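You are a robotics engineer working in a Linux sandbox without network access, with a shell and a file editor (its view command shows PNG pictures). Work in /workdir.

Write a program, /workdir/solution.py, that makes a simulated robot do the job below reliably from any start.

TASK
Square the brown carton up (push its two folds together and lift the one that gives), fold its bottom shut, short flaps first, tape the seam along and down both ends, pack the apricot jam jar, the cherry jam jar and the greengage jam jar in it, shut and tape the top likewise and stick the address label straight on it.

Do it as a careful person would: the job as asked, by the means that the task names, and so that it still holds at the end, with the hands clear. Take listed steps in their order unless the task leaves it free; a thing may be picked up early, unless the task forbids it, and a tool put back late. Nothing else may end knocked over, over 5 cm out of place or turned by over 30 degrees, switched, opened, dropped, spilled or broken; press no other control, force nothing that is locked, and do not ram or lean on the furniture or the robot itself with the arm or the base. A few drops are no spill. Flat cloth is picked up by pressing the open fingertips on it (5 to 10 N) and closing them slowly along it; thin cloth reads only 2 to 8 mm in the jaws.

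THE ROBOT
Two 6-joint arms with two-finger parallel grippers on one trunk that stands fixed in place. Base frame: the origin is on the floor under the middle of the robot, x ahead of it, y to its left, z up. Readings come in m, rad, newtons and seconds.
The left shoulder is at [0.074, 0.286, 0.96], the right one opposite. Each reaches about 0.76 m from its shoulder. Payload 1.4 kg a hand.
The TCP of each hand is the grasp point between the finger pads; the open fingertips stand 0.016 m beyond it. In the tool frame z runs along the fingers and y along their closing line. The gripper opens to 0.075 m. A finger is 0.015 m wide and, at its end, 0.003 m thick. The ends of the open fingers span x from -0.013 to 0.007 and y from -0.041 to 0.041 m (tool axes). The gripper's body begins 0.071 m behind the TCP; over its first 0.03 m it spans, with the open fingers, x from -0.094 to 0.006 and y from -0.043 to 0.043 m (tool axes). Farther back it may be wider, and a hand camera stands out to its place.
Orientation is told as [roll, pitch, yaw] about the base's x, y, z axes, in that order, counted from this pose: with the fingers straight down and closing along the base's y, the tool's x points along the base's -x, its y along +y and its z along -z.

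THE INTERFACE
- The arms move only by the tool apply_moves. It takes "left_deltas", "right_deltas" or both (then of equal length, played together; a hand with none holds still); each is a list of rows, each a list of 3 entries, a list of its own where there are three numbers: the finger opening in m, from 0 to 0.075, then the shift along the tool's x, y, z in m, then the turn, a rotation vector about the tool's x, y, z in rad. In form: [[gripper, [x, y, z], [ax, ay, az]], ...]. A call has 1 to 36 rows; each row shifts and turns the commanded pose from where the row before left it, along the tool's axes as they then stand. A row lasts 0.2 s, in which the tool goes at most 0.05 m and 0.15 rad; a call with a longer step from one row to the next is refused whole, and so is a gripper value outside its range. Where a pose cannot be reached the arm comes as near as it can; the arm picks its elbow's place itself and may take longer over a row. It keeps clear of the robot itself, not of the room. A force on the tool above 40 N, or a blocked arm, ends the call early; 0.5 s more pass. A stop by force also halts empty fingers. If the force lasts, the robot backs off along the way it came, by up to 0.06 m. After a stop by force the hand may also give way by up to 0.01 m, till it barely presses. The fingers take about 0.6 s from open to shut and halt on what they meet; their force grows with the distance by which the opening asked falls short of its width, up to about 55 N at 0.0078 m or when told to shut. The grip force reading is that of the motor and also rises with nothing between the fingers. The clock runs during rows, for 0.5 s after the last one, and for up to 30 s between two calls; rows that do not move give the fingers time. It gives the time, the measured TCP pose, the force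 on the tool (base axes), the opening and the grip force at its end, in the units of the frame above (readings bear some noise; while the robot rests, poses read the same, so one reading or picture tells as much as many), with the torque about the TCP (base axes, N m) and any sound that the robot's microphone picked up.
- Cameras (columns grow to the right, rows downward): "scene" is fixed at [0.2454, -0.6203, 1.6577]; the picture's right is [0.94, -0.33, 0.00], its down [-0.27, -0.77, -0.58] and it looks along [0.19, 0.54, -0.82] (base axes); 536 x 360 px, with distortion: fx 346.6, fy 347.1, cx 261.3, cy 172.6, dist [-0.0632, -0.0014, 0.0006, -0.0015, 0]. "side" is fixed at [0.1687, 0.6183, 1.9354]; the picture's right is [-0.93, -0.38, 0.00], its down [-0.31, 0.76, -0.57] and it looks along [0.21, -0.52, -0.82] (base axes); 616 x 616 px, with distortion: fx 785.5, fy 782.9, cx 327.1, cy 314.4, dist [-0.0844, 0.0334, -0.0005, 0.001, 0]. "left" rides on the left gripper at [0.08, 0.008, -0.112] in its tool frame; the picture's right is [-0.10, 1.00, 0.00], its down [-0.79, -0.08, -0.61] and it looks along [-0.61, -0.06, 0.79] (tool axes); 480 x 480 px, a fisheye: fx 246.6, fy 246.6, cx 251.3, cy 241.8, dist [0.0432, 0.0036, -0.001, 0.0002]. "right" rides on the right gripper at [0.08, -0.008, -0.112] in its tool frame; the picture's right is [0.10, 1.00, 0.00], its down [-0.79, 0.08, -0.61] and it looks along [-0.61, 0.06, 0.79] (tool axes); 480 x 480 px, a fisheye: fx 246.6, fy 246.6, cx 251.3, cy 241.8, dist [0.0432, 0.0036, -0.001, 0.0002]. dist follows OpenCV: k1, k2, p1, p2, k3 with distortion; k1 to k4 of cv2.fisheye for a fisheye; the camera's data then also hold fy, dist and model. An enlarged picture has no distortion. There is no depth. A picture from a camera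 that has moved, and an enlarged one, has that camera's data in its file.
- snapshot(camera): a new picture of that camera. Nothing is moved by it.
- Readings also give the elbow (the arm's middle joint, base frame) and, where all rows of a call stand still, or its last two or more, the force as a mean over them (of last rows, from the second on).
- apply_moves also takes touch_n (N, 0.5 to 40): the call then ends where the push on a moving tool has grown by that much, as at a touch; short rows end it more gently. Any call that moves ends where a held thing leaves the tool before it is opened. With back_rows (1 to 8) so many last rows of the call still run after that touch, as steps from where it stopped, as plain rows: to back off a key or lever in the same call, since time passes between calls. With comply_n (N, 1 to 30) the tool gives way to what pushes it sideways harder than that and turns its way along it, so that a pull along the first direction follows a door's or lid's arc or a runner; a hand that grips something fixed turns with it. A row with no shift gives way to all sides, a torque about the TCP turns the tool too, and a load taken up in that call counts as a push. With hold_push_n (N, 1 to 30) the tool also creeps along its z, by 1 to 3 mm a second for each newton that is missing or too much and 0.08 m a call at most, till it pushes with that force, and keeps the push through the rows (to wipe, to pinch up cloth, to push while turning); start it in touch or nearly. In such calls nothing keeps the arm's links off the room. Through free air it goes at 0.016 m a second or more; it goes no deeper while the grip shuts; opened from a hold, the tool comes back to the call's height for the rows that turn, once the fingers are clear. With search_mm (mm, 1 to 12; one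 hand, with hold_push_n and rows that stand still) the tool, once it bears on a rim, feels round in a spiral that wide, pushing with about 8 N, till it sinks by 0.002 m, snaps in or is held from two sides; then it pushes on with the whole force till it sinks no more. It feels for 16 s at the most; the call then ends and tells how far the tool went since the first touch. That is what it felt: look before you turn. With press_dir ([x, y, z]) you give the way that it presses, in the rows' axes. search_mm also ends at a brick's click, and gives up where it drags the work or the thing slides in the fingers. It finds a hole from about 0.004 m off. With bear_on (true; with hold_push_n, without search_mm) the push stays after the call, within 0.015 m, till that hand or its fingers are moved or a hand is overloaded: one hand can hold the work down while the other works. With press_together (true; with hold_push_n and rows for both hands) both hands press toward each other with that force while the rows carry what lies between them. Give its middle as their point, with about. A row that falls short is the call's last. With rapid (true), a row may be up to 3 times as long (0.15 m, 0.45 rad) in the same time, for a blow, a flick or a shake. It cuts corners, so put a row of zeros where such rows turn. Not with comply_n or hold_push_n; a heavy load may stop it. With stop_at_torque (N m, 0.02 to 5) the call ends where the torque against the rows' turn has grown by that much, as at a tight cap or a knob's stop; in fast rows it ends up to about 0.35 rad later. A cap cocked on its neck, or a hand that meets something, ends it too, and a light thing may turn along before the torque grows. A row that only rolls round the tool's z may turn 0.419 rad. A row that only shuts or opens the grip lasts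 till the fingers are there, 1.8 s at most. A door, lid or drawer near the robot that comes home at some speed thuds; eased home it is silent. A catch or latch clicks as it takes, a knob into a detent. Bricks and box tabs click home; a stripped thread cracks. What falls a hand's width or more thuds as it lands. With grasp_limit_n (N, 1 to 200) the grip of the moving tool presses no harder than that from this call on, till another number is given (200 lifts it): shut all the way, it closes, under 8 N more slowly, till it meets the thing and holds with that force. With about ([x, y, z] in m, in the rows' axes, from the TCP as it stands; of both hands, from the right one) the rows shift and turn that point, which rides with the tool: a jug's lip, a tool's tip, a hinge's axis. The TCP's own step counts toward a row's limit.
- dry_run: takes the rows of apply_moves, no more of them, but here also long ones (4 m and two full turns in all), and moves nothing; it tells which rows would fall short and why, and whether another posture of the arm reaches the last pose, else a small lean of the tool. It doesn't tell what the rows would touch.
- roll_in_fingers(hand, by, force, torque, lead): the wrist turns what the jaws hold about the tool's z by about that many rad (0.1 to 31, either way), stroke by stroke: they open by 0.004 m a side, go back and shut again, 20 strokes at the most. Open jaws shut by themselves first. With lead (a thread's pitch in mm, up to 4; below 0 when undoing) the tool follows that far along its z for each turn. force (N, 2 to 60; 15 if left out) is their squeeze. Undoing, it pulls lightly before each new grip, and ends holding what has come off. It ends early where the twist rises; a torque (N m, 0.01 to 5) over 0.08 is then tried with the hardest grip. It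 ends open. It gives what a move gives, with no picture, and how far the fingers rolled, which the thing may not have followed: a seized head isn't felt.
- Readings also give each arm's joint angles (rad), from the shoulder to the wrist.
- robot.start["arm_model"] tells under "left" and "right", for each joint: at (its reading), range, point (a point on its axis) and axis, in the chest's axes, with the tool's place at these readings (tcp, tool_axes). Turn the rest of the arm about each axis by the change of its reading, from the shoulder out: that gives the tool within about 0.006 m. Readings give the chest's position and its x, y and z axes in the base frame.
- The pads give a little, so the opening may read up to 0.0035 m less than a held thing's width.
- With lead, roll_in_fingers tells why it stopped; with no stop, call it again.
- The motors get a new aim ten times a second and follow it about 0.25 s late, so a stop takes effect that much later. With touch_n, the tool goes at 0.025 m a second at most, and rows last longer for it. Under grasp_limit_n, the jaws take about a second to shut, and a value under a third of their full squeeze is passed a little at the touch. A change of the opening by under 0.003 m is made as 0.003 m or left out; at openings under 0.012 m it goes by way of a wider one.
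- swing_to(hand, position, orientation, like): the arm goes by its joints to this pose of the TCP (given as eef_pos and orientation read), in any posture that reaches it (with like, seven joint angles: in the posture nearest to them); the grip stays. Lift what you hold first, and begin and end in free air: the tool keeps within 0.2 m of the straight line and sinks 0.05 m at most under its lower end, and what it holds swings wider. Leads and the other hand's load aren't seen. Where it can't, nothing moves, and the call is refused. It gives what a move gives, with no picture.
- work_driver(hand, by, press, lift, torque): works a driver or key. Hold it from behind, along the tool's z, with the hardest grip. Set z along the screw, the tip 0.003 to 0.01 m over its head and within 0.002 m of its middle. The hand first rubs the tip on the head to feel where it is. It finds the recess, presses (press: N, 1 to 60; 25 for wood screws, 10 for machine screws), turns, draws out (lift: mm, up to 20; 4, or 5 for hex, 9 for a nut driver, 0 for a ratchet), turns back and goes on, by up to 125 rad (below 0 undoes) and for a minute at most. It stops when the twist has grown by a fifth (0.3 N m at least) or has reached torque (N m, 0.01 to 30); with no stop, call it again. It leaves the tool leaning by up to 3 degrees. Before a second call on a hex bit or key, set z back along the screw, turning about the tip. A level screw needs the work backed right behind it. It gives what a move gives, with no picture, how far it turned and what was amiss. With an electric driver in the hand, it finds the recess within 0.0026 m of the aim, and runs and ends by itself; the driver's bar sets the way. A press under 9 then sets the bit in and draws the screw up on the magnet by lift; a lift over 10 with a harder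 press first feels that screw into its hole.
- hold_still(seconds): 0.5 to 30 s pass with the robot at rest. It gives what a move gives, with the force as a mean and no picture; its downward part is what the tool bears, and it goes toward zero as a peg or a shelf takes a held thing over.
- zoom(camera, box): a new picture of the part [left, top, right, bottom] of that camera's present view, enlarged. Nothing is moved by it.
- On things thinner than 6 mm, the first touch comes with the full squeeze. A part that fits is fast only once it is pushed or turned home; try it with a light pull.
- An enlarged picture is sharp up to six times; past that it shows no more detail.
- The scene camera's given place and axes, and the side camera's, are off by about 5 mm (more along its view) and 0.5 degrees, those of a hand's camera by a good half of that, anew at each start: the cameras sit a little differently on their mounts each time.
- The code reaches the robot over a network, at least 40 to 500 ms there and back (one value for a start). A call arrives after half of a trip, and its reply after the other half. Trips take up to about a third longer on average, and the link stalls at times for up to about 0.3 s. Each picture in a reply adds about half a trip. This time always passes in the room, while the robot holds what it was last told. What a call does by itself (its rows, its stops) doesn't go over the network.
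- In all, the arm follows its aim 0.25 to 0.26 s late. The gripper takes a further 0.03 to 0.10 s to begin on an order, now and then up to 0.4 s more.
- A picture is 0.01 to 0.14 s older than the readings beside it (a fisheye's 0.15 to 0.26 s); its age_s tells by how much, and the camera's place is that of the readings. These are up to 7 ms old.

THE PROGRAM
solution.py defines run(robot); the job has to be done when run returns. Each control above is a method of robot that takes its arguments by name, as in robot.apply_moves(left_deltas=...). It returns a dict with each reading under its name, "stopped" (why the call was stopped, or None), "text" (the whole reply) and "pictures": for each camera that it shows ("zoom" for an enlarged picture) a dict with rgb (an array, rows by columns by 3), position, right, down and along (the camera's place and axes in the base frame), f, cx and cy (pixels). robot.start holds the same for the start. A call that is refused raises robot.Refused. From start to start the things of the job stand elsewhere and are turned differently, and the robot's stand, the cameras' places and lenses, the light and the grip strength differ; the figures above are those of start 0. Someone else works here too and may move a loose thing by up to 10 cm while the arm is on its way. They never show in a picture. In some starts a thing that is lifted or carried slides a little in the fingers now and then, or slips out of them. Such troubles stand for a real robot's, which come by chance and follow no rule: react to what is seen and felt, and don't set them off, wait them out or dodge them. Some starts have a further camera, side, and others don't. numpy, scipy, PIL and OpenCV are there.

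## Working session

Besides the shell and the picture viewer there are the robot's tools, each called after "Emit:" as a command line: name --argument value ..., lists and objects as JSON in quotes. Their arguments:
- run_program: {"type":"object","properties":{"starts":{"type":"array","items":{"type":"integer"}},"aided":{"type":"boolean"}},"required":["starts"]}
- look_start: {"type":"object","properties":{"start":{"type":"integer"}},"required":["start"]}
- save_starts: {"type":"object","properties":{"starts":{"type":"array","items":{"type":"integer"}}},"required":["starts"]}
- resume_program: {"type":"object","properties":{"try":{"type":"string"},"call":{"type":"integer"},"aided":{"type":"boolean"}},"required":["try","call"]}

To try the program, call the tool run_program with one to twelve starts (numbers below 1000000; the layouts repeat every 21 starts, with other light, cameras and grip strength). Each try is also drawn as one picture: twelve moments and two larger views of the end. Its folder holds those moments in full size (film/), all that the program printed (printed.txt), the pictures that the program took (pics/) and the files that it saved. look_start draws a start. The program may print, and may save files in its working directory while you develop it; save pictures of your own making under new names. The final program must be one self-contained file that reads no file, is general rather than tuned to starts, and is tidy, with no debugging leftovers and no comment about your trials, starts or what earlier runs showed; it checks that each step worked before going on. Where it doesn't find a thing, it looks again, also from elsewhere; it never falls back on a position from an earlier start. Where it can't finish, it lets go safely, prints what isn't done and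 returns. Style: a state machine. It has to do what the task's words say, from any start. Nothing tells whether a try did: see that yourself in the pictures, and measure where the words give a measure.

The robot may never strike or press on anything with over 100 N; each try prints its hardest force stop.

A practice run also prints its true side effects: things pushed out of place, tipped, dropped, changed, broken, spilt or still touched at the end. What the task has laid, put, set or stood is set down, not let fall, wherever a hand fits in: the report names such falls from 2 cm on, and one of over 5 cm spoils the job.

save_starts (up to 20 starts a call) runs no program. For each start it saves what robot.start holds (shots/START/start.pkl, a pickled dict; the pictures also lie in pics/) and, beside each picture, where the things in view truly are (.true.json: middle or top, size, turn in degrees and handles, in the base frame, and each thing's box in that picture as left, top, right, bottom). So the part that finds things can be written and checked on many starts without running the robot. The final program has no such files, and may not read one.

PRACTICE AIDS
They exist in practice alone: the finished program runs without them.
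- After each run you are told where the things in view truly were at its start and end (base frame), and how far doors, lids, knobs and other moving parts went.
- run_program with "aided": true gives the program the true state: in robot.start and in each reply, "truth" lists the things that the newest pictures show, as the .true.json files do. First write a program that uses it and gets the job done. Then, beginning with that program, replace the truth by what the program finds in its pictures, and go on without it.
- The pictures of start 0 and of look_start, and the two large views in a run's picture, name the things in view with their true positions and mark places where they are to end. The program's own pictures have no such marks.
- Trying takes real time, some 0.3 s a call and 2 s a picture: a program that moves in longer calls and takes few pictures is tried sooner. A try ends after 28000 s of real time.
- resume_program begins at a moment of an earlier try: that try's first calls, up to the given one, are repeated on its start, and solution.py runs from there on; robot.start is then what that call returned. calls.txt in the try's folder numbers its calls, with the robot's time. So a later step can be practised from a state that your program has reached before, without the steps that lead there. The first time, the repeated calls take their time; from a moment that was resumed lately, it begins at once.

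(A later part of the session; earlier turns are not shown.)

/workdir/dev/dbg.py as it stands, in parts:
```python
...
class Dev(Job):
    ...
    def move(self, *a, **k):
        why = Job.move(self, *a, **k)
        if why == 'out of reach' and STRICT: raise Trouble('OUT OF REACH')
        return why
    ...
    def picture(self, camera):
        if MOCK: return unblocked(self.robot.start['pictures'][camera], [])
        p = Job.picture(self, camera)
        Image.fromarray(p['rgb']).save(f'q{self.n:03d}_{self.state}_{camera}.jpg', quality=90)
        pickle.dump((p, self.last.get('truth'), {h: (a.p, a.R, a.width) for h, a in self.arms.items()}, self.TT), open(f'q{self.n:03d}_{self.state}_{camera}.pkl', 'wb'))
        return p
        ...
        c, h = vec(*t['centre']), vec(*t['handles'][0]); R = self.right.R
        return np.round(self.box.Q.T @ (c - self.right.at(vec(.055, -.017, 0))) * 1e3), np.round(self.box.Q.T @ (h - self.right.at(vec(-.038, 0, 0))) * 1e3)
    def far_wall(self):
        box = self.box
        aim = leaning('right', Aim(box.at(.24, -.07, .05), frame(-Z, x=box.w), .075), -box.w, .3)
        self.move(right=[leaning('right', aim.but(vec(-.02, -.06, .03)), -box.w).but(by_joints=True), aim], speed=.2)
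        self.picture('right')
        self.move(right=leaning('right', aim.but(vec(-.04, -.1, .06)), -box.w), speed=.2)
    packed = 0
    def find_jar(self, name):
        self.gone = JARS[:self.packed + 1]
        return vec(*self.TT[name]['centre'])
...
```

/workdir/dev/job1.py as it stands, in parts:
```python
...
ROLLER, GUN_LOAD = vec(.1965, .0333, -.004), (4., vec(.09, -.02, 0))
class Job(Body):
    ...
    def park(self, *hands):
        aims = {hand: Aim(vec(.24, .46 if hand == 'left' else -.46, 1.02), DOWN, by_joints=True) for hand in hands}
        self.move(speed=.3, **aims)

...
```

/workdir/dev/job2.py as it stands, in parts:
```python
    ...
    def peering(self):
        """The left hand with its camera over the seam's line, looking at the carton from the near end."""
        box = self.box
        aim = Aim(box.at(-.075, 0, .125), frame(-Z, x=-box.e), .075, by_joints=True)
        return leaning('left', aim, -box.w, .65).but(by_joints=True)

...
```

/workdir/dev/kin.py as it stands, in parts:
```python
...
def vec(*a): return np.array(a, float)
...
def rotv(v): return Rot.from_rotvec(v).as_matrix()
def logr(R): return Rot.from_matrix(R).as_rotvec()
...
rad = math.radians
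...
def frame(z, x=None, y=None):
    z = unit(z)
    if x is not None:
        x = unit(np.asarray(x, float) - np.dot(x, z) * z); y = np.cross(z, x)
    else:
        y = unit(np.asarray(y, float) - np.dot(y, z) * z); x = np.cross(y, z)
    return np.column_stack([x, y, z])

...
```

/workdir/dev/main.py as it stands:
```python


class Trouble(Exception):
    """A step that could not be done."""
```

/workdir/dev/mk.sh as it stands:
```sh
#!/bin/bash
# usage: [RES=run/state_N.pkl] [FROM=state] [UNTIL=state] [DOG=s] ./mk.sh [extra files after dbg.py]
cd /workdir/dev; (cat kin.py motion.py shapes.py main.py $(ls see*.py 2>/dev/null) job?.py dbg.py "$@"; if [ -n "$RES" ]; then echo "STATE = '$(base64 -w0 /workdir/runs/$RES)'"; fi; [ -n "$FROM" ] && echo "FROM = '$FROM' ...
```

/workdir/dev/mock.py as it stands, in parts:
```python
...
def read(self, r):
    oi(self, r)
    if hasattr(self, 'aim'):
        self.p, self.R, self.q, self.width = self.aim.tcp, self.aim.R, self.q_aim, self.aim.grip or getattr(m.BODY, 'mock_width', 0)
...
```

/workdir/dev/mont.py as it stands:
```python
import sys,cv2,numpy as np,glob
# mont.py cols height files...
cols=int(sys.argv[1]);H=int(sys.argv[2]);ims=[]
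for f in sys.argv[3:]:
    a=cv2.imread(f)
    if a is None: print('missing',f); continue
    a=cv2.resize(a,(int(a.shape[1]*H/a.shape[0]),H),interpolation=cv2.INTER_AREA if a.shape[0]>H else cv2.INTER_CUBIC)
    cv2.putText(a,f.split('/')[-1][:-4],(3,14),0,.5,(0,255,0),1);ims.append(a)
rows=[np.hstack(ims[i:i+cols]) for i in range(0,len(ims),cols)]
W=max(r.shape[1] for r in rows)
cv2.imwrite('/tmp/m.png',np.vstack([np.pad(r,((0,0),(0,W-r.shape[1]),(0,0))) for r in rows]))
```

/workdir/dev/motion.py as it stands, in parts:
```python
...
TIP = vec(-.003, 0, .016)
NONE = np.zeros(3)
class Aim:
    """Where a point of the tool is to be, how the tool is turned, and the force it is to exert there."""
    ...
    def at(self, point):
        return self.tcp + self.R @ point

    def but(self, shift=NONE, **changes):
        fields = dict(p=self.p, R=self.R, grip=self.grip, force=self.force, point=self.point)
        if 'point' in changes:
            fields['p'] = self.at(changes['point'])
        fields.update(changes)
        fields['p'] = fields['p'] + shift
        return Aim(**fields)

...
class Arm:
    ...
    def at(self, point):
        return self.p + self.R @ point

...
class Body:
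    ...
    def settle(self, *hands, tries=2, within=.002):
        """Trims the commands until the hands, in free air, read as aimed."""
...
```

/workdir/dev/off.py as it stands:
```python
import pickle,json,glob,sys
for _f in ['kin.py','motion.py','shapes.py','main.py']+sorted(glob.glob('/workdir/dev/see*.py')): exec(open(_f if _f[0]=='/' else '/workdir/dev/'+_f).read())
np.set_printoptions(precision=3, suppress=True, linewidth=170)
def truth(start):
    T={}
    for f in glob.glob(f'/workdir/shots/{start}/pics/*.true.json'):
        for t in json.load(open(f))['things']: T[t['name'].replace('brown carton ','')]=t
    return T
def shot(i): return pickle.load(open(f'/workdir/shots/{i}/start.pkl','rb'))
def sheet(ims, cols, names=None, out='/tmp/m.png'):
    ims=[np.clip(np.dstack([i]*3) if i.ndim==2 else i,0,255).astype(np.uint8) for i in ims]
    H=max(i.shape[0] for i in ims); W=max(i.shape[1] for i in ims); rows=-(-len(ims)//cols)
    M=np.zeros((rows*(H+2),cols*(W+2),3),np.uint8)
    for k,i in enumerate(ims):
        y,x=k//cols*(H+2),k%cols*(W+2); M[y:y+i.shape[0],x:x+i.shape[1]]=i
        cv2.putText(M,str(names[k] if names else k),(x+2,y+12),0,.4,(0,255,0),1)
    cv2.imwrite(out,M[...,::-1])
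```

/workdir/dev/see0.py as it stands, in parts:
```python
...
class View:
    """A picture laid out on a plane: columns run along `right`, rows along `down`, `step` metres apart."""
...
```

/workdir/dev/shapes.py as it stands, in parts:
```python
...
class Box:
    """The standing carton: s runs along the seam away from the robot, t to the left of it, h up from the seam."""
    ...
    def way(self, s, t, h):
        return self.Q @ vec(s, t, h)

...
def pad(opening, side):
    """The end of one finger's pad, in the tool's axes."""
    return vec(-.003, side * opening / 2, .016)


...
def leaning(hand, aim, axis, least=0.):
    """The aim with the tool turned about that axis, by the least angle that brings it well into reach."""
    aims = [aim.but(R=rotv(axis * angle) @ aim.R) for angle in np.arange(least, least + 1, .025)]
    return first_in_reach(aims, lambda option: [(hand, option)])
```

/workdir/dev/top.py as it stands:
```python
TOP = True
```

Emit:
resume_program --try "085_start11" --call 284 --aided true

```text
start 11: the program ran to its end; ended at 667 s after 84 calls; force stops 0; side effects: none; picture: runs/089_start11/film.png
truly, at the start (base frame, m): brown carton middle [0.415, 0.065, 0.742], turned -86.0 degrees; apricot jam jar middle [0.379, -0.288, 0.782], turned -112.0 degrees; brown carton inside top [0.373, 0.062, 0.818], turned -86.0 degrees; cherry jam jar middle [0.338, -0.39, 0.782], turned -112.0 degrees; greengage jam jar middle [0.438, -0.371, 0.782], turned -112.0 degrees; address label middle [0.373, 0.281, 0.815], turned -97.0 degrees; brown carton right bottom flap middle [0.346, -0.12, 0.744], turned to -0.0 degrees (shut 90.0, open 0.0); brown carton back bottom flap middle [0.34, -0.091, 0.751], turned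 to 0.0 degrees (shut 90.0, open 0.0); brown carton right wall middle [0.429, -0.114, 0.744], turned to 2.0 degrees (shut 90.0, open 0.0); label feeder middle [0.399, 0.278, 0.777], turned -97.0 degrees; brown carton back wall middle [0.426, -0.084, 0.751], turned to 178.0 degrees (shut 90.0, open 0.0); jam board middle [0.396, -0.354, 0.746], turned -112.0 degrees; brown carton right top flap middle [0.511, -0.108, 0.744], turned to -0.0 degrees (shut 90.0, open 0.0); brown carton back top flap middle [0.512, -0.077, 0.751], turned to 0.0 degrees (shut 90.0, open 0.0); brown carton front bottom flap middle [0.328, 0.059, 0.742], turned to 0.0 degrees (shut 90.0, open 0.0); brown carton left bottom flap middle [0.33, 0.089, 0.748], turned to 0.0 degrees (shut 90.0, open 0.0)
truly, at the end (base frame, m): brown carton middle [0.402, -0.057, 0.79], turned 156.0 degrees; address label middle [0.441, 0.034, 0.84], turned -112.0 degrees; jam board middle [0.396, -0.354, 0.746], turned -112.0 degrees; label feeder middle [0.399, 0.277, 0.777], turned -97.0 degrees
truly, parts that move: brown carton right bottom flap turns from 90 (shut) to 0 (open) degrees: -0 at the start, -0 to -0 on the way, -0 at the end; brown carton back bottom flap turns from 90 (shut) to 0 (open) degrees: 0 at the start, 0 to 90 on the way, 90 at the end; brown carton right wall turns from 90 (shut) to 0 (open) degrees: 2 at the start, 2 to 90 on the way, 89.9 at the end; brown carton back wall turns from 90 (shut) to 0 (open) degrees: 178 at the start, 90 to 178 on the way, 90.1 at the end; brown carton right top flap turns from 90 (shut) to 0 (open) degrees: -0 at the start, -0 to 90 on the way, 90 at the end; brown carton back top flap turns from 90 (shut) to 0 (open) degrees: 0 at the start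, 0 to 90.3 on the way, 90.3 at the end; brown carton front bottom flap turns from 90 (shut) to 0 (open) degrees: 0 at the start, 0 to 90 on the way, 90 at the end; brown carton left bottom flap turns from 90 (shut) to 0 (open) degrees: 0 at the start, 0 to 89.7 on the way, 89.7 at the end
-1.,  4.])) F [-0.1  0.5 -3.7] 
roll -0.117 -0.012 54 -4 1.2 at [-113.   -7.  -25.] true (array([-11.,  -6.,   6.]), array([-11.,  -1.,   4.])) F [-2.1  0.1 -3. ] 
roll -0.117 -0.030 54 -6 1.2 at [-111.   -3.  -31.] true (array([-12.,  -6.,   6.]), array([-12.,  -2.,   4.])) F [-4.8 -2.2 -2.8] 
roll -0.117 -0.058 54 -6 1.2 at [-111.   -2.  -58.] true (array([-11.,  -7.,   6.]), array([-11.,  -1.,   5.])) F [-5.2 -0.9 -2.3] 
roll -0.117 -0.058 42 -2 0 at [-113.   12.  -46.] true (array([-11.,  -6.,   5.]), array([-11.,  -2.,   5.])) F [-2.1 -0.2 -6.4] heard: snap, rip
left the carton heard: snap
== mark return_gun call 317 t=575.8
laid r p [ 0.599 -0.249  0.767] err [ 1. -1.  2.] deg [ 0.7 -0.3 -0.3] F [-2.   0.6  2.5] w 0.0218 m 0.26
== mark label call 327 t=605.1
   box  None None tilt 90
box [ 0.4503 -0.0029  0.79  ] -24.999999999999996 90.0
slant -0.5 0.55
shut l p [0.335 0.292 0.827] err [ 3. -1. 12.] deg [-1.8 -3.4 -0.8] F [-4.   3.2  5.1] w 0.0003 m 0.27
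   pinch bbf=90 btf=90 bw=90 fbf=90 ftf=90 ltf=90 lw=90 rtf=90 rw=90 None None tilt 90
== mark stick call 341 t=621.6
   carry btf=90 bw=90 fbf=90 ftf=90 ltf=90 lw=90 rtf=90 rw=90 None None tilt 90
{'name': 'address label', 'centre': [0.498, 0.009, 0.935], 'size': [0.076, 0.114, 0.0], 'yaw': -113.0, 'tilt': 25, 'foot_top_z': [0.915, 0.956]}
laid l p [0.426 0.048 0.852] err [-1.  1. -1.] deg [0.2 0.4 0.1] F [ 2.1 -2.3 -0.2] w 0.0003 m 0.59
   laid btf=90 bw=90 fbf=90 ftf=90 ltf=90 lw=90 rtf=90 rw=90 None None tilt 90
{'name': 'address label', 'centre': [0.462, 0.022, 0.851], 'size': [0.076, 0.114, 0.0], 'yaw': -113.0, 'tilt': 1, 'foot_top_z': [0.84, 0.862]}
pinned l p [0.425 0.048 0.85 ] err [-2.  1. -3.] deg [0.2 1.  0.4] F [ 1.5 -1.5  1.9] w 0.0003 m 0.59
pinned r p [0.488 0.006 0.842] err [ 17. -12.  -1.] deg [-1.4 -2.7 -1.7] F [3.7 0.  6.5] w 0.0 m 0.68
   pinned btf=90 bw=90 fbf=90 ftf=90 ltf=90 lw=90 rtf=90 rw=90 None None tilt 90
{'name': 'address label', 'centre': [0.462, 0.023, 0.85], 'size': [0.076, 0.114, 0.0], 'yaw': -112.0, 'tilt': 0, 'foot_top_z': [0.839, 0.86]}
   free btf=90 bw=90 fbf=90 ftf=90 ltf=90 lw=90 rtf=90 rw=90 None None tilt 90
{'name': 'address label', 'centre': [0.459, 0.024, 0.84], 'size': [0.076, 0.114, 0.0], 'yaw': -112.0, 'tilt': 0, 'foot_top_z': [0.839, 0.841]}
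   done  None None tilt 90
{'name': 'address label', 'centre': [0.441, 0.034, 0.84], 'size': [0.076, 0.114, 0.0], 'yaw': -112.0, 'tilt': 0, 'foot_top_z': [0.839, 0.841]}
== mark None call 368 t=667.1
wall 408 s
```

```bash
cd /workdir/runs/089_start11; grep -n "^roll\|left the\|TROUBLE" printed.txt | cut -c1-200; ls
```

```text
5:roll 0.121 -0.077 -10 1 0 at [121.  -3. -82.] true (array([-2., -3.,  5.]), array([-5.,  2.,  5.])) F [ 4.2  1.3 -3.5] 
6:roll 0.117 -0.068 -10 5 0 at [115.  -2. -74.] true (array([-0., -4.,  6.]), array([-4.,  1.,  6.])) F [ 8.   1.6 -4.9] heard: rip
7:roll 0.117 -0.058 -10 7 0 at [113.  -2. -67.] true (array([ 2., -4.,  5.]), array([-3.,  1.,  6.])) F [ 7.1 -0.3 -6.6] 
8:roll 0.117 -0.036 -10 7 0 at [113.   1. -45.] true (array([ 2., -4.,  6.]), array([-4.,  1.,  6.])) F [ 6.8 -0.2 -6.3] heard: rip, snap, rip
9:roll 0.117 -0.016 -10 6 0 at [113.   0. -24.] true (array([ 0., -4.,  6.]), array([-4.,  1.,  6.])) F [ 5.7 -0.2 -5.6] heard: rip
10:roll 0.117 -0.007 -5 3.2 0 at [115.   1. -12.] true (array([-1., -3.,  6.]), array([-5.,  2.,  6.])) F [ 6.   2.6 -4.5] 
11:roll 0.117 -0.002 -5 3.2 0 at [115.   1.  -9.] true (array([-0., -3.,  6.]), array([-5.,  1.,  6.])) F [ 3.4  0.1 -5.9] 
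12:roll 0.117 0.003 -5 3.2 0 at [107.   1.   1.] true (array([-2., -3.,  6.]), array([-5.,  2.,  6.])) F [ 1.7 -0.1 -4. ] 
13:roll 0.117 0.008 -5 3.2 0 at [105.  -1.   4.] true (array([-1., -2.,  6.]), array([-5.,  1.,  5.])) F [ 1.1 -0.6 -4.6] 
14:roll 0.117 0.013 -5 3.2 0 at [95. -3.  7.] true (array([-2., -3.,  5.]), array([-5.,  2.,  6.])) F [ 0.6  0.3 -3.6] 
15:roll 0.100 0.012 0 0 9 at [85. -3.  2.] true (array([-4., -3.,  8.]), array([-7.,  2.,  8.])) F [0.7 0.6 4.3] heard: rip
16:roll 0.085 0.012 0 1.2 9 at [83. -2.  2.] true (array([-4., -3.,  8.]), array([-6.,  2.,  8.])) F [2.7 0.7 3.6] 
17:roll 0.060 0.012 0 1.2 9 at [65.  1.  2.] true (array([-4., -3.,  8.]), array([-6.,  2.,  8.])) F [3.3 1.3 3.6] heard: rip
18:roll 0.035 0.012 -3 1.2 9 at [38.  1.  2.] true (array([-3., -3.,  9.]), array([-6.,  1.,  9.])) F [2.  0.6 2.8] heard: rip
23:roll 0.005 0.012 8 1.2 9 at [-1. -2.  1.] true (array([-4., -3.,  9.]), array([-7.,  2.,  9.])) F [2.1 1.2 2.7] heard: rip, rip
24:roll -0.025 0.012 20 1.2 9 at [-27.  -2.  -1.] true (array([-5., -4., 10.]), array([-7.,  1.,  9.])) F [2.  0.8 3.8] heard: rip
25:roll -0.050 0.012 36 1.2 9 at [-51.  -0.  -2.] true (array([-6., -5., 10.]), array([-8.,  0.,  8.])) F [0.8 1.8 2.7] heard: rip, rip
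26:roll -0.075 0.012 54 1.2 9 at [-69.   3.  -3.] true (array([-6., -6.,  9.]), array([-8.,  0.,  7.])) F [1.2 0.3 4.7] heard: rip
27:roll -0.094 0.012 54 1.2 7 at [-91.   3.  -1.] true (array([-7., -6.,  8.]), array([-8., -1.,  6.])) F [0.4 0.8 2.6] heard: rip
28:roll -0.106 0.004 54 2 3 at [-117.    2.  -18.] true (array([-6., -7.,  6.]), array([-9., -1.,  4.])) F [-0.1  0.5 -3.7] 
29:roll -0.117 -0.012 54 -4 1.2 at [-113.   -7.  -25.] true (array([-11.,  -6.,   6.]), array([-11.,  -1.,   4.])) F [-2.1  0.1 -3. ] 
30:roll -0.117 -0.030 54 -6 1.2 at [-111.   -3.  -31.] true (array([-12.,  -6.,   6.]), array([-12.,  -2.,   4.])) F [-4.8 -2.2 -2.8] 
31:roll -0.117 -0.058 54 -6 1.2 at [-111.   -2.  -58.] true (array([-11.,  -7.,   6.]), array([-11.,  -1.,   5.])) F [-5.2 -0.9 -2.3] 
32:roll -0.117 -0.058 42 -2 0 at [-113.   12.  -46.] true (array([-11.,  -6.,   5.]), array([-11.,  -2.,   5.])) F [-2.1 -0.2 -6.4] heard: snap, rip
33:left the carton heard: snap
calls.txt
film
film.png
p301_top.pkl
p301_top.png
p328_box.pkl
p328_box.png
p329_boxs.pkl
p329_boxs.png
p330_boxs.pkl
p330_boxs.png
p339_pinch.pkl
p339_pinch.png
p346_carry.pkl
p346_carry.png
p351_laid.pkl
p351_laid.png
p357_pinned.pkl
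p357_pinned.png
p360_free.pkl
p360_free.png
p368_done.pkl
p368_done.png
pics
printed.txt
q316_tape_left.jpg
q316_tape_left.pkl
q325_return_gun_right.jpg
q325_return_gun_right.pkl
q332_label_left.jpg
q332_label_left.pkl
q336_label_left.jpg
q336_label_left.pkl
q341_label_left.jpg
q341_label_left.pkl
q345_stick_left.jpg
q345_stick_left.pkl
q350_stick_left.jpg
q350_stick_left.pkl
q366_stick_right.jpg
q366_stick_right.pkl
solution.py
state_317.pkl
state_327.pkl
state_341.pkl
state_368.pkl
```

```bash
cd /workdir/runs/089_start11; python3 ../../dev/mont.py 4 420 q316*.jpg q325*.jpg q332*.jpg q336*.jpg q345*.jpg q350*.jpg p357_pinned.png p360_free.png p368_done.png q366*.jpg p346_carry.png q341*.jpg
```

```text
(no output)
```

View /tmp/m.png

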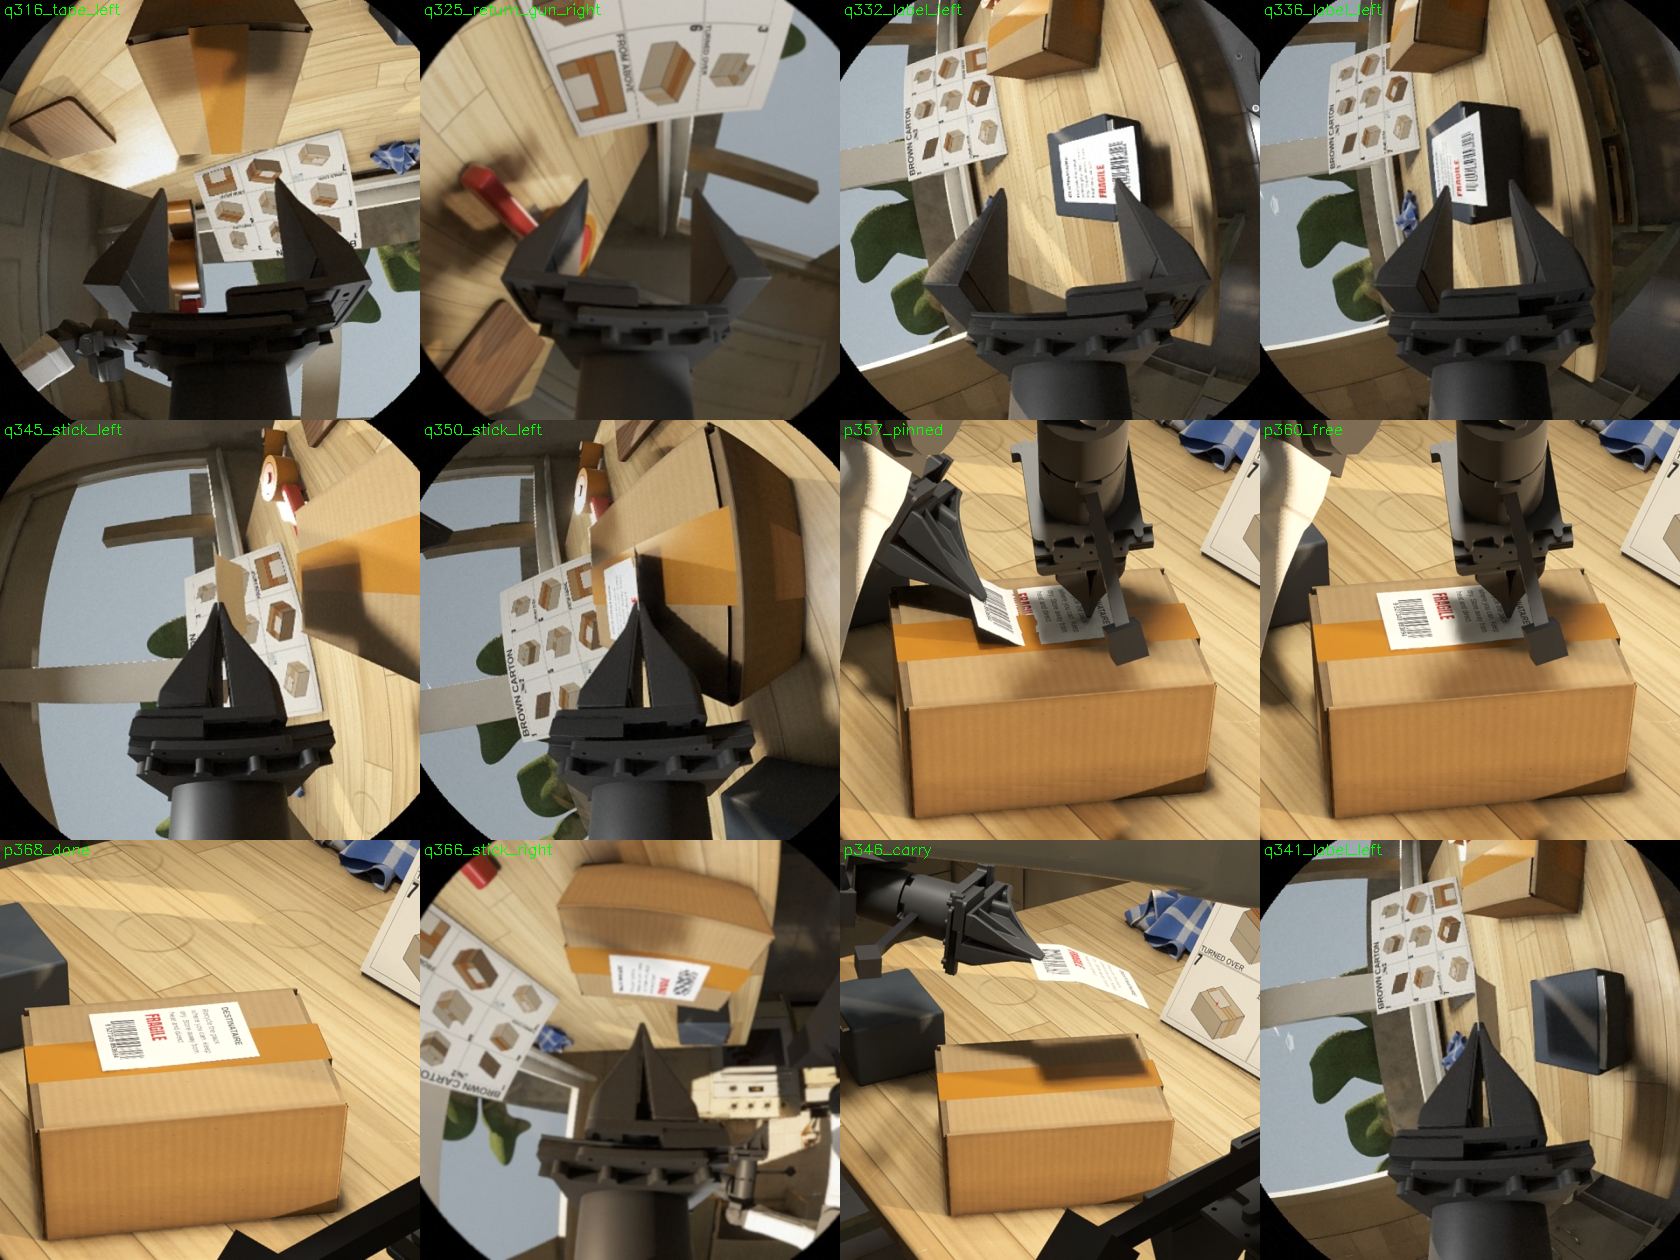

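```bash
cd /workdir/runs/089_start11; cat > /tmp/a.py <<'E'
exec(open('/workdir/dev/off.py').read())
ims=[]
for f,c,yaw in (('q316_tape_left.pkl',(.4503,-.0029),-25),('q350_stick_left.pkl',(.4503,-.0029),-25),('q332_label_left.pkl',(.4503,-.0029),-25)):
    p=pickle.load(open(f,'rb'))[0]; b=Box(c,rad(yaw),.103)
    v=View(p,b.at(-.105,0,-.045),(.2,.15),.0005,right=-b.w,down=-Z); ims.append(v.rgb*1.6)
p=pickle.load(open('q316_tape_left.pkl','rb'))[0]
ims.append(View(p,b.at(0,0,0),(.28,.2),.0007,right=b.e,down=-b.w).rgb)
sheet(ims,4)
E
timeout 60 python3 /tmp/a.py
```

```text
(no output)
```

View /tmp/m.png

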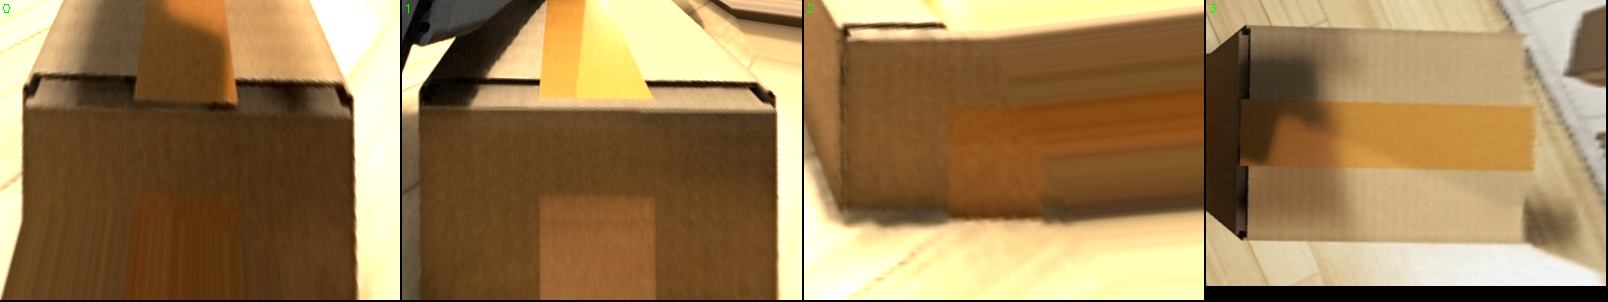

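```bash
cd /workdir/dev
python3 - <<'E'
s=open('dbg.py').read()
i=s.index("        aim = leaning('right', Aim(box.at(.24"); j=s.index("    packed = 0")
s=s[:i]+'''        aim = leaning('right', Aim(box.at(.165, -.01, .035), frame(-Z, x=box.e * .7 - box.w * .7), .075), -box.w, .3)
        self.move(right=[leaning('right', aim.but(vec(-.02, -.05, .03)), -box.w).but(by_joints=True), aim], speed=.2)
        self.picture('right')
        self.move(right=leaning('right', aim.but(vec(-.04, -.08, .05)), -box.w), speed=.2)
'''+s[j:]
open('dbg.py','w').write(s)
E
cat > e_tape.py <<'E'
def tape(self):
    box, gun, trim = self.box, self.roller, np.zeros(3)
    def hold(opening, h, down):
        R = frame(rotv(-box.w * .4) @ -Z, x=-box.e)
        return Aim(box.at(-.085, -.005 * (h > .02), h), R, opening, -Z * down, TIP + X * .008)
    def steady(t, h, down=0):
        R = frame(rotv(-box.e * .6) @ -Z, x=-box.e)
        return leaning('left', Aim(box.at(-.015, t, h), R, .05, -Z * down, pad(.05, -1)), -box.w, .4)
    def roll(s, h, lean, push, down, t=0, gain=.6, speed=.05):
        aim = gun(s, h, lean, -box.e * push - Z * down).but(box.w * t)
        self.move(right=aim.but(trim), left=held.but(force=held.force + box.e * push * .7), speed=speed)
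        miss = self.right.at(ROLLER) - aim.p
        free = [box.w] + [box.e] * (down > 6) + [Z] * (push < 0)
        trim[:] = np.clip(sum(way * ((trim - gain * miss) @ way) for way in free), -.02, .02)
        at = box.Q.T @ (self.right.at(ROLLER) - box.at(0, 0))
        print(f'{s:.3f} {h:.3f} {lean} {push} {down} at', np.round(at * 1e3), 'F', np.round(box.Q.T @ self.right.force), np.round(np.degrees(box.Q.T @ logr(self.right.R @ aim.R.T))), self.heard[7:])
        return at
    held = hold(.04, 0, 20)
    for step in [hold(.075, .027, 4)], [hold(.06, .018, 8), hold(.04, .008, 14), held]:
        self.move(left=step, speed=.05)
    for lean, force, t in (-10, 9, -.04), (-25, 7, .04), (-25, 9, 0):
        print('far', lean, force)
        self.move(right=gun(.135, -.075, lean).but(box.w * t), left=held, speed=.1); self.settle('right'); trim[:] = 0
        roll(.121, -.077, lean, 1, 0, t, 0)
        for h in np.arange(-.07, -.01, .009): wall = roll(.117, h, lean, force, 0, t, 0)[0]
        if t:
            self.move(right=[gun(.13, -.016, lean).but(box.w * t), gun(.14, .09, 0).but(box.w * t), gun(.135, -.02, lean)], left=held, speed=.15); print('away', self.heard)
    for h in np.arange(-.007, .03, .005):
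        if roll(.117, h, -5, 3.2, 0)[0] < wall - .009: break
    for s, lean, push in (.1, 0, 0), (.075, 0, 1.2), (.035, -3, 1.2): roll(s, .012, lean, push, 9)
    lifted = held.but(box.way(-.02, 0, .03), force=NONE)
    self.move(left=[held.but(force=-Z * 3), lifted, lifted.but(box.way(0, .07, .01), R=rotv(-box.e * .5) @ lifted.R), steady(.07, .035), steady(.055, .015)], speed=.15)
    held = steady(.055, 0, 16)
    self.move(left=[steady(.055, 0, 3), held], speed=.06)
    for step in (-.01, .012, 14, 1.2, 9), (-.05, .012, 36, 1.2, 9), (-.075, .012, 54, 1.2, 9), (-.09, .012, 54, 1.2, 9):
        level = roll(*step)[2]
    for s in np.arange(-.097, -.15, -.005):
        if roll(s, .012, 54, 1.2, 7)[2] < level - .012: break
    for h, push in (-.012, -3), (-.012, -8), (-.02, -8), (-.028, -8), (-.036, -8), (-.044, -8), (-.052, -8), (-.06, -8), (-.04, -8), (-.02, -8), (-.04, -8), (-.06, -8):
        roll(-.117, h, 54, push, 1.2)
    for lean in 48, 42, 36, 30:
        roll(-.117, -.058, lean, -2, 0)
        if 'snap' in self.heard: break
    self.move(right=[gun(-.135, -.05, 28), gun(-.14, .04, 15), gun(-.1, .06, 0).but(-box.w * .05)],
              left=[steady(.055, 0, 8), steady(.06, .02), steady(.09, .05).but(box.e * -.03)], speed=.12)
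    print('left the carton', self.heard)
    self.move(right=gun(.16, .06, 0).but(-box.w * .08, by_joints=True), left=self.peering(), speed=.2)
    self.picture('left')
    self.park('left')
    return 'return_gun'
Dev.tape = tape
E
FROM=fetch_gun UNTIL=label ./mk.sh e_tape.py top.py; timeout 100 python3 mock.py 11 | cut -c1-150;  RES=085_start11/state_284.pkl FROM=tape UNTIL=label DOG=700 ./mk.sh e_tape.py
```

```text
ok
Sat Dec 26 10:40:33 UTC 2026
sim time 157
tape 0 left LEAD  -7mm line 1120 (start 11) n=1
roll 0 left LEAD  -10mm line 1111 (start 11) n=1
roll 0 right ~carton blade -4mm line 1111 (start 11) n=1
roll 1111 MARGIN right 0.04 [ 1.38  0.5   2.56 -1.5   1.91 -0.94] [0.23  0.122 0.925] (start 11) n=1
tape 0 right ~carton blade 2mm line 1144 (start 11) n=1
return_gun 0 right ~table roll 5mm line 781 (start 11) n=1
ok
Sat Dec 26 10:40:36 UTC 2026
```

Emit:
resume_program --try "085_start11" --call 284 --aided true

```text
start 11: the program ran to its end; ended at 653 s after 84 calls; force stops 0; side effects: none; picture: runs/090_start11/film.png
truly, at the start (base frame, m): brown carton middle [0.415, 0.065, 0.742], turned -86.0 degrees; apricot jam jar middle [0.379, -0.288, 0.782], turned -112.0 degrees; brown carton inside top [0.373, 0.062, 0.818], turned -86.0 degrees; cherry jam jar middle [0.338, -0.39, 0.782], turned -112.0 degrees; greengage jam jar middle [0.438, -0.371, 0.782], turned -112.0 degrees; address label middle [0.373, 0.281, 0.815], turned -97.0 degrees; brown carton right bottom flap middle [0.346, -0.12, 0.744], turned to -0.0 degrees (shut 90.0, open 0.0); brown carton back bottom flap middle [0.34, -0.091, 0.751], turned to 0.0 degrees (shut 90.0, open 0.0); brown carton right wall middle [0.429, -0.114, 0.744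], turned to 2.0 degrees (shut 90.0, open 0.0); label feeder middle [0.399, 0.278, 0.777], turned -97.0 degrees; brown carton back wall middle [0.426, -0.084, 0.751], turned to 178.0 degrees (shut 90.0, open 0.0); jam board middle [0.396, -0.354, 0.746], turned -112.0 degrees; brown carton right top flap middle [0.511, -0.108, 0.744], turned to -0.0 degrees (shut 90.0, open 0.0); brown carton back top flap middle [0.512, -0.077, 0.751], turned to 0.0 degrees (shut 90.0, open 0.0); brown carton front bottom flap middle [0.328, 0.059, 0.742], turned to 0.0 degrees (shut 90.0, open 0.0); brown carton left bottom flap middle [0.33, 0.089, 0.748], turned to 0.0 degrees (shut 90.0, open 0.0)
truly, at the end (base frame, m): brown carton middle [0.419, -0.07, 0.79], turned 155.0 degrees; address label middle [0.373, 0.281, 0.815], turned -97.0 degrees; jam board middle [0.396, -0.354, 0.746], turned -112.0 degrees; label feeder middle [0.399, 0.278, 0.777], turned -97.0 degrees
truly, parts that move: brown carton right bottom flap turns from 90 (shut) to 0 (open) degrees: -0 at the start, -0 to 89.7 on the way, 89.7 at the end; brown carton back bottom flap turns from 90 (shut) to 0 (open) degrees: 0 at the start, 0 to 0 on the way, 0 at the end; brown carton right wall turns from 90 (shut) to 0 (open) degrees: 2 at the start, 2 to 90 on the way, 89.9 at the end; brown carton back wall turns from 90 (shut) to 0 (open) degrees: 178 at the start, 90 to 178 on the way, 90.1 at the end; brown carton right top flap turns from 90 (shut) to 0 (open) degrees: -0 at the start, -0 to 90 on the way, 90 at the end; brown carton back top flap turns from 90 (shut) to 0 (open) degrees: 0 at the start, 0 to 90.3 on the way, 90.3 at the end; brown carton front bottom flap turns from 90 (shut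) to 0 (open) degrees: 0 at the start, 0 to 90 on the way, 90 at the end; brown carton left bottom flap turns from 90 (shut) to 0 (open) degrees: 0 at the start, 0 to 89.7 on the way, 89.7 at the end
 0 at [114.  -1. -17.] F [ 3.  0. -6.] [-1.  1.  0.] 
0.117 0.008 -5 3.2 0 at [114.  -1. -12.] F [ 2. -0. -6.] [-1.  1.  0.] 
0.117 0.013 -5 3.2 0 at [109.   2.   1.] F [ 1. -1. -3.] [-1.  2.  1.] 
0.117 0.018 -5 3.2 0 at [102.   2.   6.] F [ 1.  0. -4.] [-1.  3.  1.] 
0.117 0.023 -5 3.2 0 at [85. -3.  7.] F [-0. -0. -4.] [-2.  6.  2.] 
0.100 0.012 0 0 9 at [86. -2.  3.] F [1. 1. 4.] [-1.  3.  1.] rip
0.075 0.012 0 1.2 9 at [80.  2.  2.] F [3. 1. 4.] [-1.  1. -0.] 
0.035 0.012 -3 1.2 9 at [41.  2.  2.] F [2. 1. 4.] [-1.  0.  0.] rip
-0.010 0.012 14 1.2 9 at [-15.  -2.  -0.] F [1. 1. 4.] [-1.  1.  0.] rip, rip
-0.050 0.012 36 1.2 9 at [-55.  -3.  -2.] F [1. 1. 3.] [-2.  2.  1.] rip
-0.075 0.012 54 1.2 9 at [-71.   0.  -2.] F [0. 1. 5.] [-2.  1.  0.] rip
-0.090 0.012 54 1.2 9 at [-87.  -0.  -2.] F [ 1. -0.  4.] [-2.  0.  1.] 
-0.097 0.012 54 1.2 7 at [-97.   1.  -1.] F [ 1. -2.  1.] [-2.  0.  1.] 
-0.102 0.012 54 1.2 7 at [-107.    2.   -4.] F [-0. -2.  1.] [-2.  1.  1.] 
-0.107 0.012 54 1.2 7 at [-121.  -26.  -50.] F [ 0.  2. -5.] [-9.  5.  1.] rip
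-0.117 -0.012 54 -3 1.2 at [-112.    9.  -35.] F [-4. -3. -4.] [-3.  2.  1.] 
-0.117 -0.012 54 -8 1.2 at [-91.  -2.   7.] F [-1.  0. -5.] [-1. -4. -4.] rip
-0.117 -0.020 54 -8 1.2 at [-58. -26.   3.] F [-1. -1. -2.] [ -3. -10.  -9.] snap
-0.117 -0.028 54 -8 1.2 at [-44. -14.   1.] F [-0. -2.  2.] [ -1. -12. -10.] 
-0.117 -0.036 54 -8 1.2 at [-40.  -9.   0.] F [-1. -2.  4.] [  1. -14. -10.] 
-0.117 -0.044 54 -8 1.2 at [-38.  -8.  -1.] F [-0. -1.  6.] [  1. -15. -10.] 
-0.117 -0.052 54 -8 1.2 at [-36.  -9.  -3.] F [-1. -1.  7.] [ -1. -18. -10.] 
-0.117 -0.060 54 -8 1.2 at [-31. -11.  -6.] F [-2.  0.  8.] [ -2. -20.  -9.] 
-0.117 -0.040 54 -8 1.2 at [-38. -12.  -3.] F [ 1.  0. -0.] [  0. -15. -10.] 
-0.117 -0.020 54 -8 1.2 at [-44. -12.  -2.] F [-1.  1. -2.] [ -0. -12. -10.] 
-0.117 -0.040 54 -8 1.2 at [-39. -11.  -3.] F [-1. -1.  4.] [  0. -15. -10.] 
-0.117 -0.060 54 -8 1.2 at [-32.  -9.  -6.] F [-2.  0.  9.] [ -2. -20.  -9.] 
-0.117 -0.058 48 -2 0 at [-59.  26.  -3.] F [0. 1. 5.] [  4. -15.  -4.] rip
-0.117 -0.058 42 -2 0 at [-64.  24.  -2.] F [1. 1. 5.] [  7. -13.  -3.] 
-0.117 -0.058 36 -2 0 at [-68.  21.  -0.] F [-0.  1.  4.] [ 10. -11.  -3.] 
-0.117 -0.058 30 -2 0 at [-71.  17.   1.] F [1. 1. 3.] [12. -9. -4.] rip
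left the carton 
== mark return_gun call 359 t=632.8
laid r p [ 0.6   -0.248  0.766] err [2. 1. 1.] deg [ 0.3 -0.5  0.3] F [-0.3  1.5  5.3] w 0.0218 m 0.26
== mark label call 368 t=653.0
wall 417 s
```

```bash
cd /workdir/runs/090_start11; head -36 printed.txt | cut -c1-120; cat > /tmp/a.py <<'E'
exec(open('/workdir/dev/off.py').read())
ims=[]; b=Box((.4503,-.0029),rad(-25),.103)
p=pickle.load(open(glob.glob('q*tape_left.pkl')[0],'rb'))[0]
ims+=[p['rgb'],View(p,b.at(-.105,0,-.045),(.2,.15),.0005,right=-b.w,down=-Z).rgb*1.6]
p=pickle.load(open(glob.glob('q*gun_right.pkl')[0],'rb'))[0]
ims+=[p['rgb'],View(p,b.at(.105,0,-.045),(.2,.15),.0005,right=b.w,down=-Z).rgb*1.6]
sheet(ims,4)
E
timeout 60 python3 /tmp/a.py
```

```text
far -10 9
0.121 -0.077 -10 1 0 at [122. -41. -79.] F [ 3.  2. -6.] [-0. -0.  0.] 
0.117 -0.070 -10 9 0 at [109. -43. -73.] F [10.  1. -6.] [-1.  1.  1.] 
0.117 -0.061 -10 9 0 at [108. -43. -67.] F [ 8. -1. -7.] [-1.  1.  1.] 
0.117 -0.052 -10 9 0 at [108. -43. -58.] F [ 9.  1. -6.] [-1.  1.  1.] 
0.117 -0.043 -10 9 0 at [108. -43. -49.] F [ 8. -0. -7.] [-1.  1.  1.] 
0.117 -0.034 -10 9 0 at [108. -43. -40.] F [ 9. -0. -6.] [-1.  1.  1.] 
0.117 -0.025 -10 9 0 at [108. -43. -31.] F [ 8. -1. -7.] [-1.  1.  1.] 
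0.117 -0.016 -10 9 0 at [108. -43. -22.] F [ 9.  0. -6.] [-1.  1.  1.] 
away 
far -25 7
0.121 -0.077 -25 1 0 at [120.  38. -90.] F [ 5.  2. -4.] [-1.  2. -0.] 
0.117 -0.070 -25 7 0 at [115.  38. -84.] F [10.  1. -5.] [-1.  2. -0.] 
0.117 -0.061 -25 7 0 at [114.  37. -78.] F [ 8. -0. -7.] [-1.  2. -0.] 
0.117 -0.052 -25 7 0 at [114.  38. -69.] F [ 8.  0. -5.] [-1.  2.  0.] 
0.117 -0.043 -25 7 0 at [114.  38. -62.] F [ 6.  0. -6.] [-1.  2.  0.] 
0.117 -0.034 -25 7 0 at [114.  38. -53.] F [ 7. -1. -6.] [-1.  2.  0.] 
0.117 -0.025 -25 7 0 at [114.  38. -44.] F [ 6.  1. -7.] [-1.  2.  0.] 
0.117 -0.016 -25 7 0 at [114.  38. -36.] F [ 7. -0. -5.] [-1.  2.  0.] 
away 
far -25 9
0.121 -0.077 -25 1 0 at [119.  -2. -90.] F [ 4.  1. -6.] [-1.  1. -0.] 
0.117 -0.070 -25 9 0 at [112.  -3. -88.] F [11.  1. -5.] [-1.  1.  0.] rip
0.117 -0.061 -25 9 0 at [111.  -4. -80.] F [10.  0. -6.] [-1.  1.  0.] rip
0.117 -0.052 -25 9 0 at [111.  -4. -72.] F [ 9.  0. -6.] [-1.  2.  0.] 
0.117 -0.043 -25 9 0 at [111.  -4. -63.] F [ 9. -1. -6.] [-1.  2.  0.] 
0.117 -0.034 -25 9 0 at [110.  -4. -57.] F [ 7. -1. -7.] [-1.  2.  0.] rip
0.117 -0.025 -25 9 0 at [111.  -4. -47.] F [ 7. -1. -6.] [-1.  2.  0.] snap, rip
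0.117 -0.016 -25 9 0 at [111.  -4. -38.] F [ 8. -1. -6.] [-1.  2.  0.] rip
0.117 -0.007 -5 3.2 0 at [114.  -2. -22.] F [ 7.  2. -4.] [-1.  1.  1.] 
0.117 -0.002 -5 3.2 0 at [114.  -1. -20.] F [ 4. -1. -6.] [-1.  1.  0.] 
0.117 0.003 -5 3.2 0 at [114.  -1. -17.] F [ 3.  0. -6.] [-1.  1.  0.] 
0.117 0.008 -5 3.2 0 at [114.  -1. -12.] F [ 2. -0. -6.] [-1.  1.  0.] 
0.117 0.013 -5 3.2 0 at [109.   2.   1.] F [ 1. -1. -3.] [-1.  2.  1.] 
0.117 0.018 -5 3.2 0 at [102.   2.   6.] F [ 1.  0. -4.] [-1.  3.  1.] 
0.117 0.023 -5 3.2 0 at [85. -3.  7.] F [-0. -0. -4.] [-2.  6.  2.] 
```

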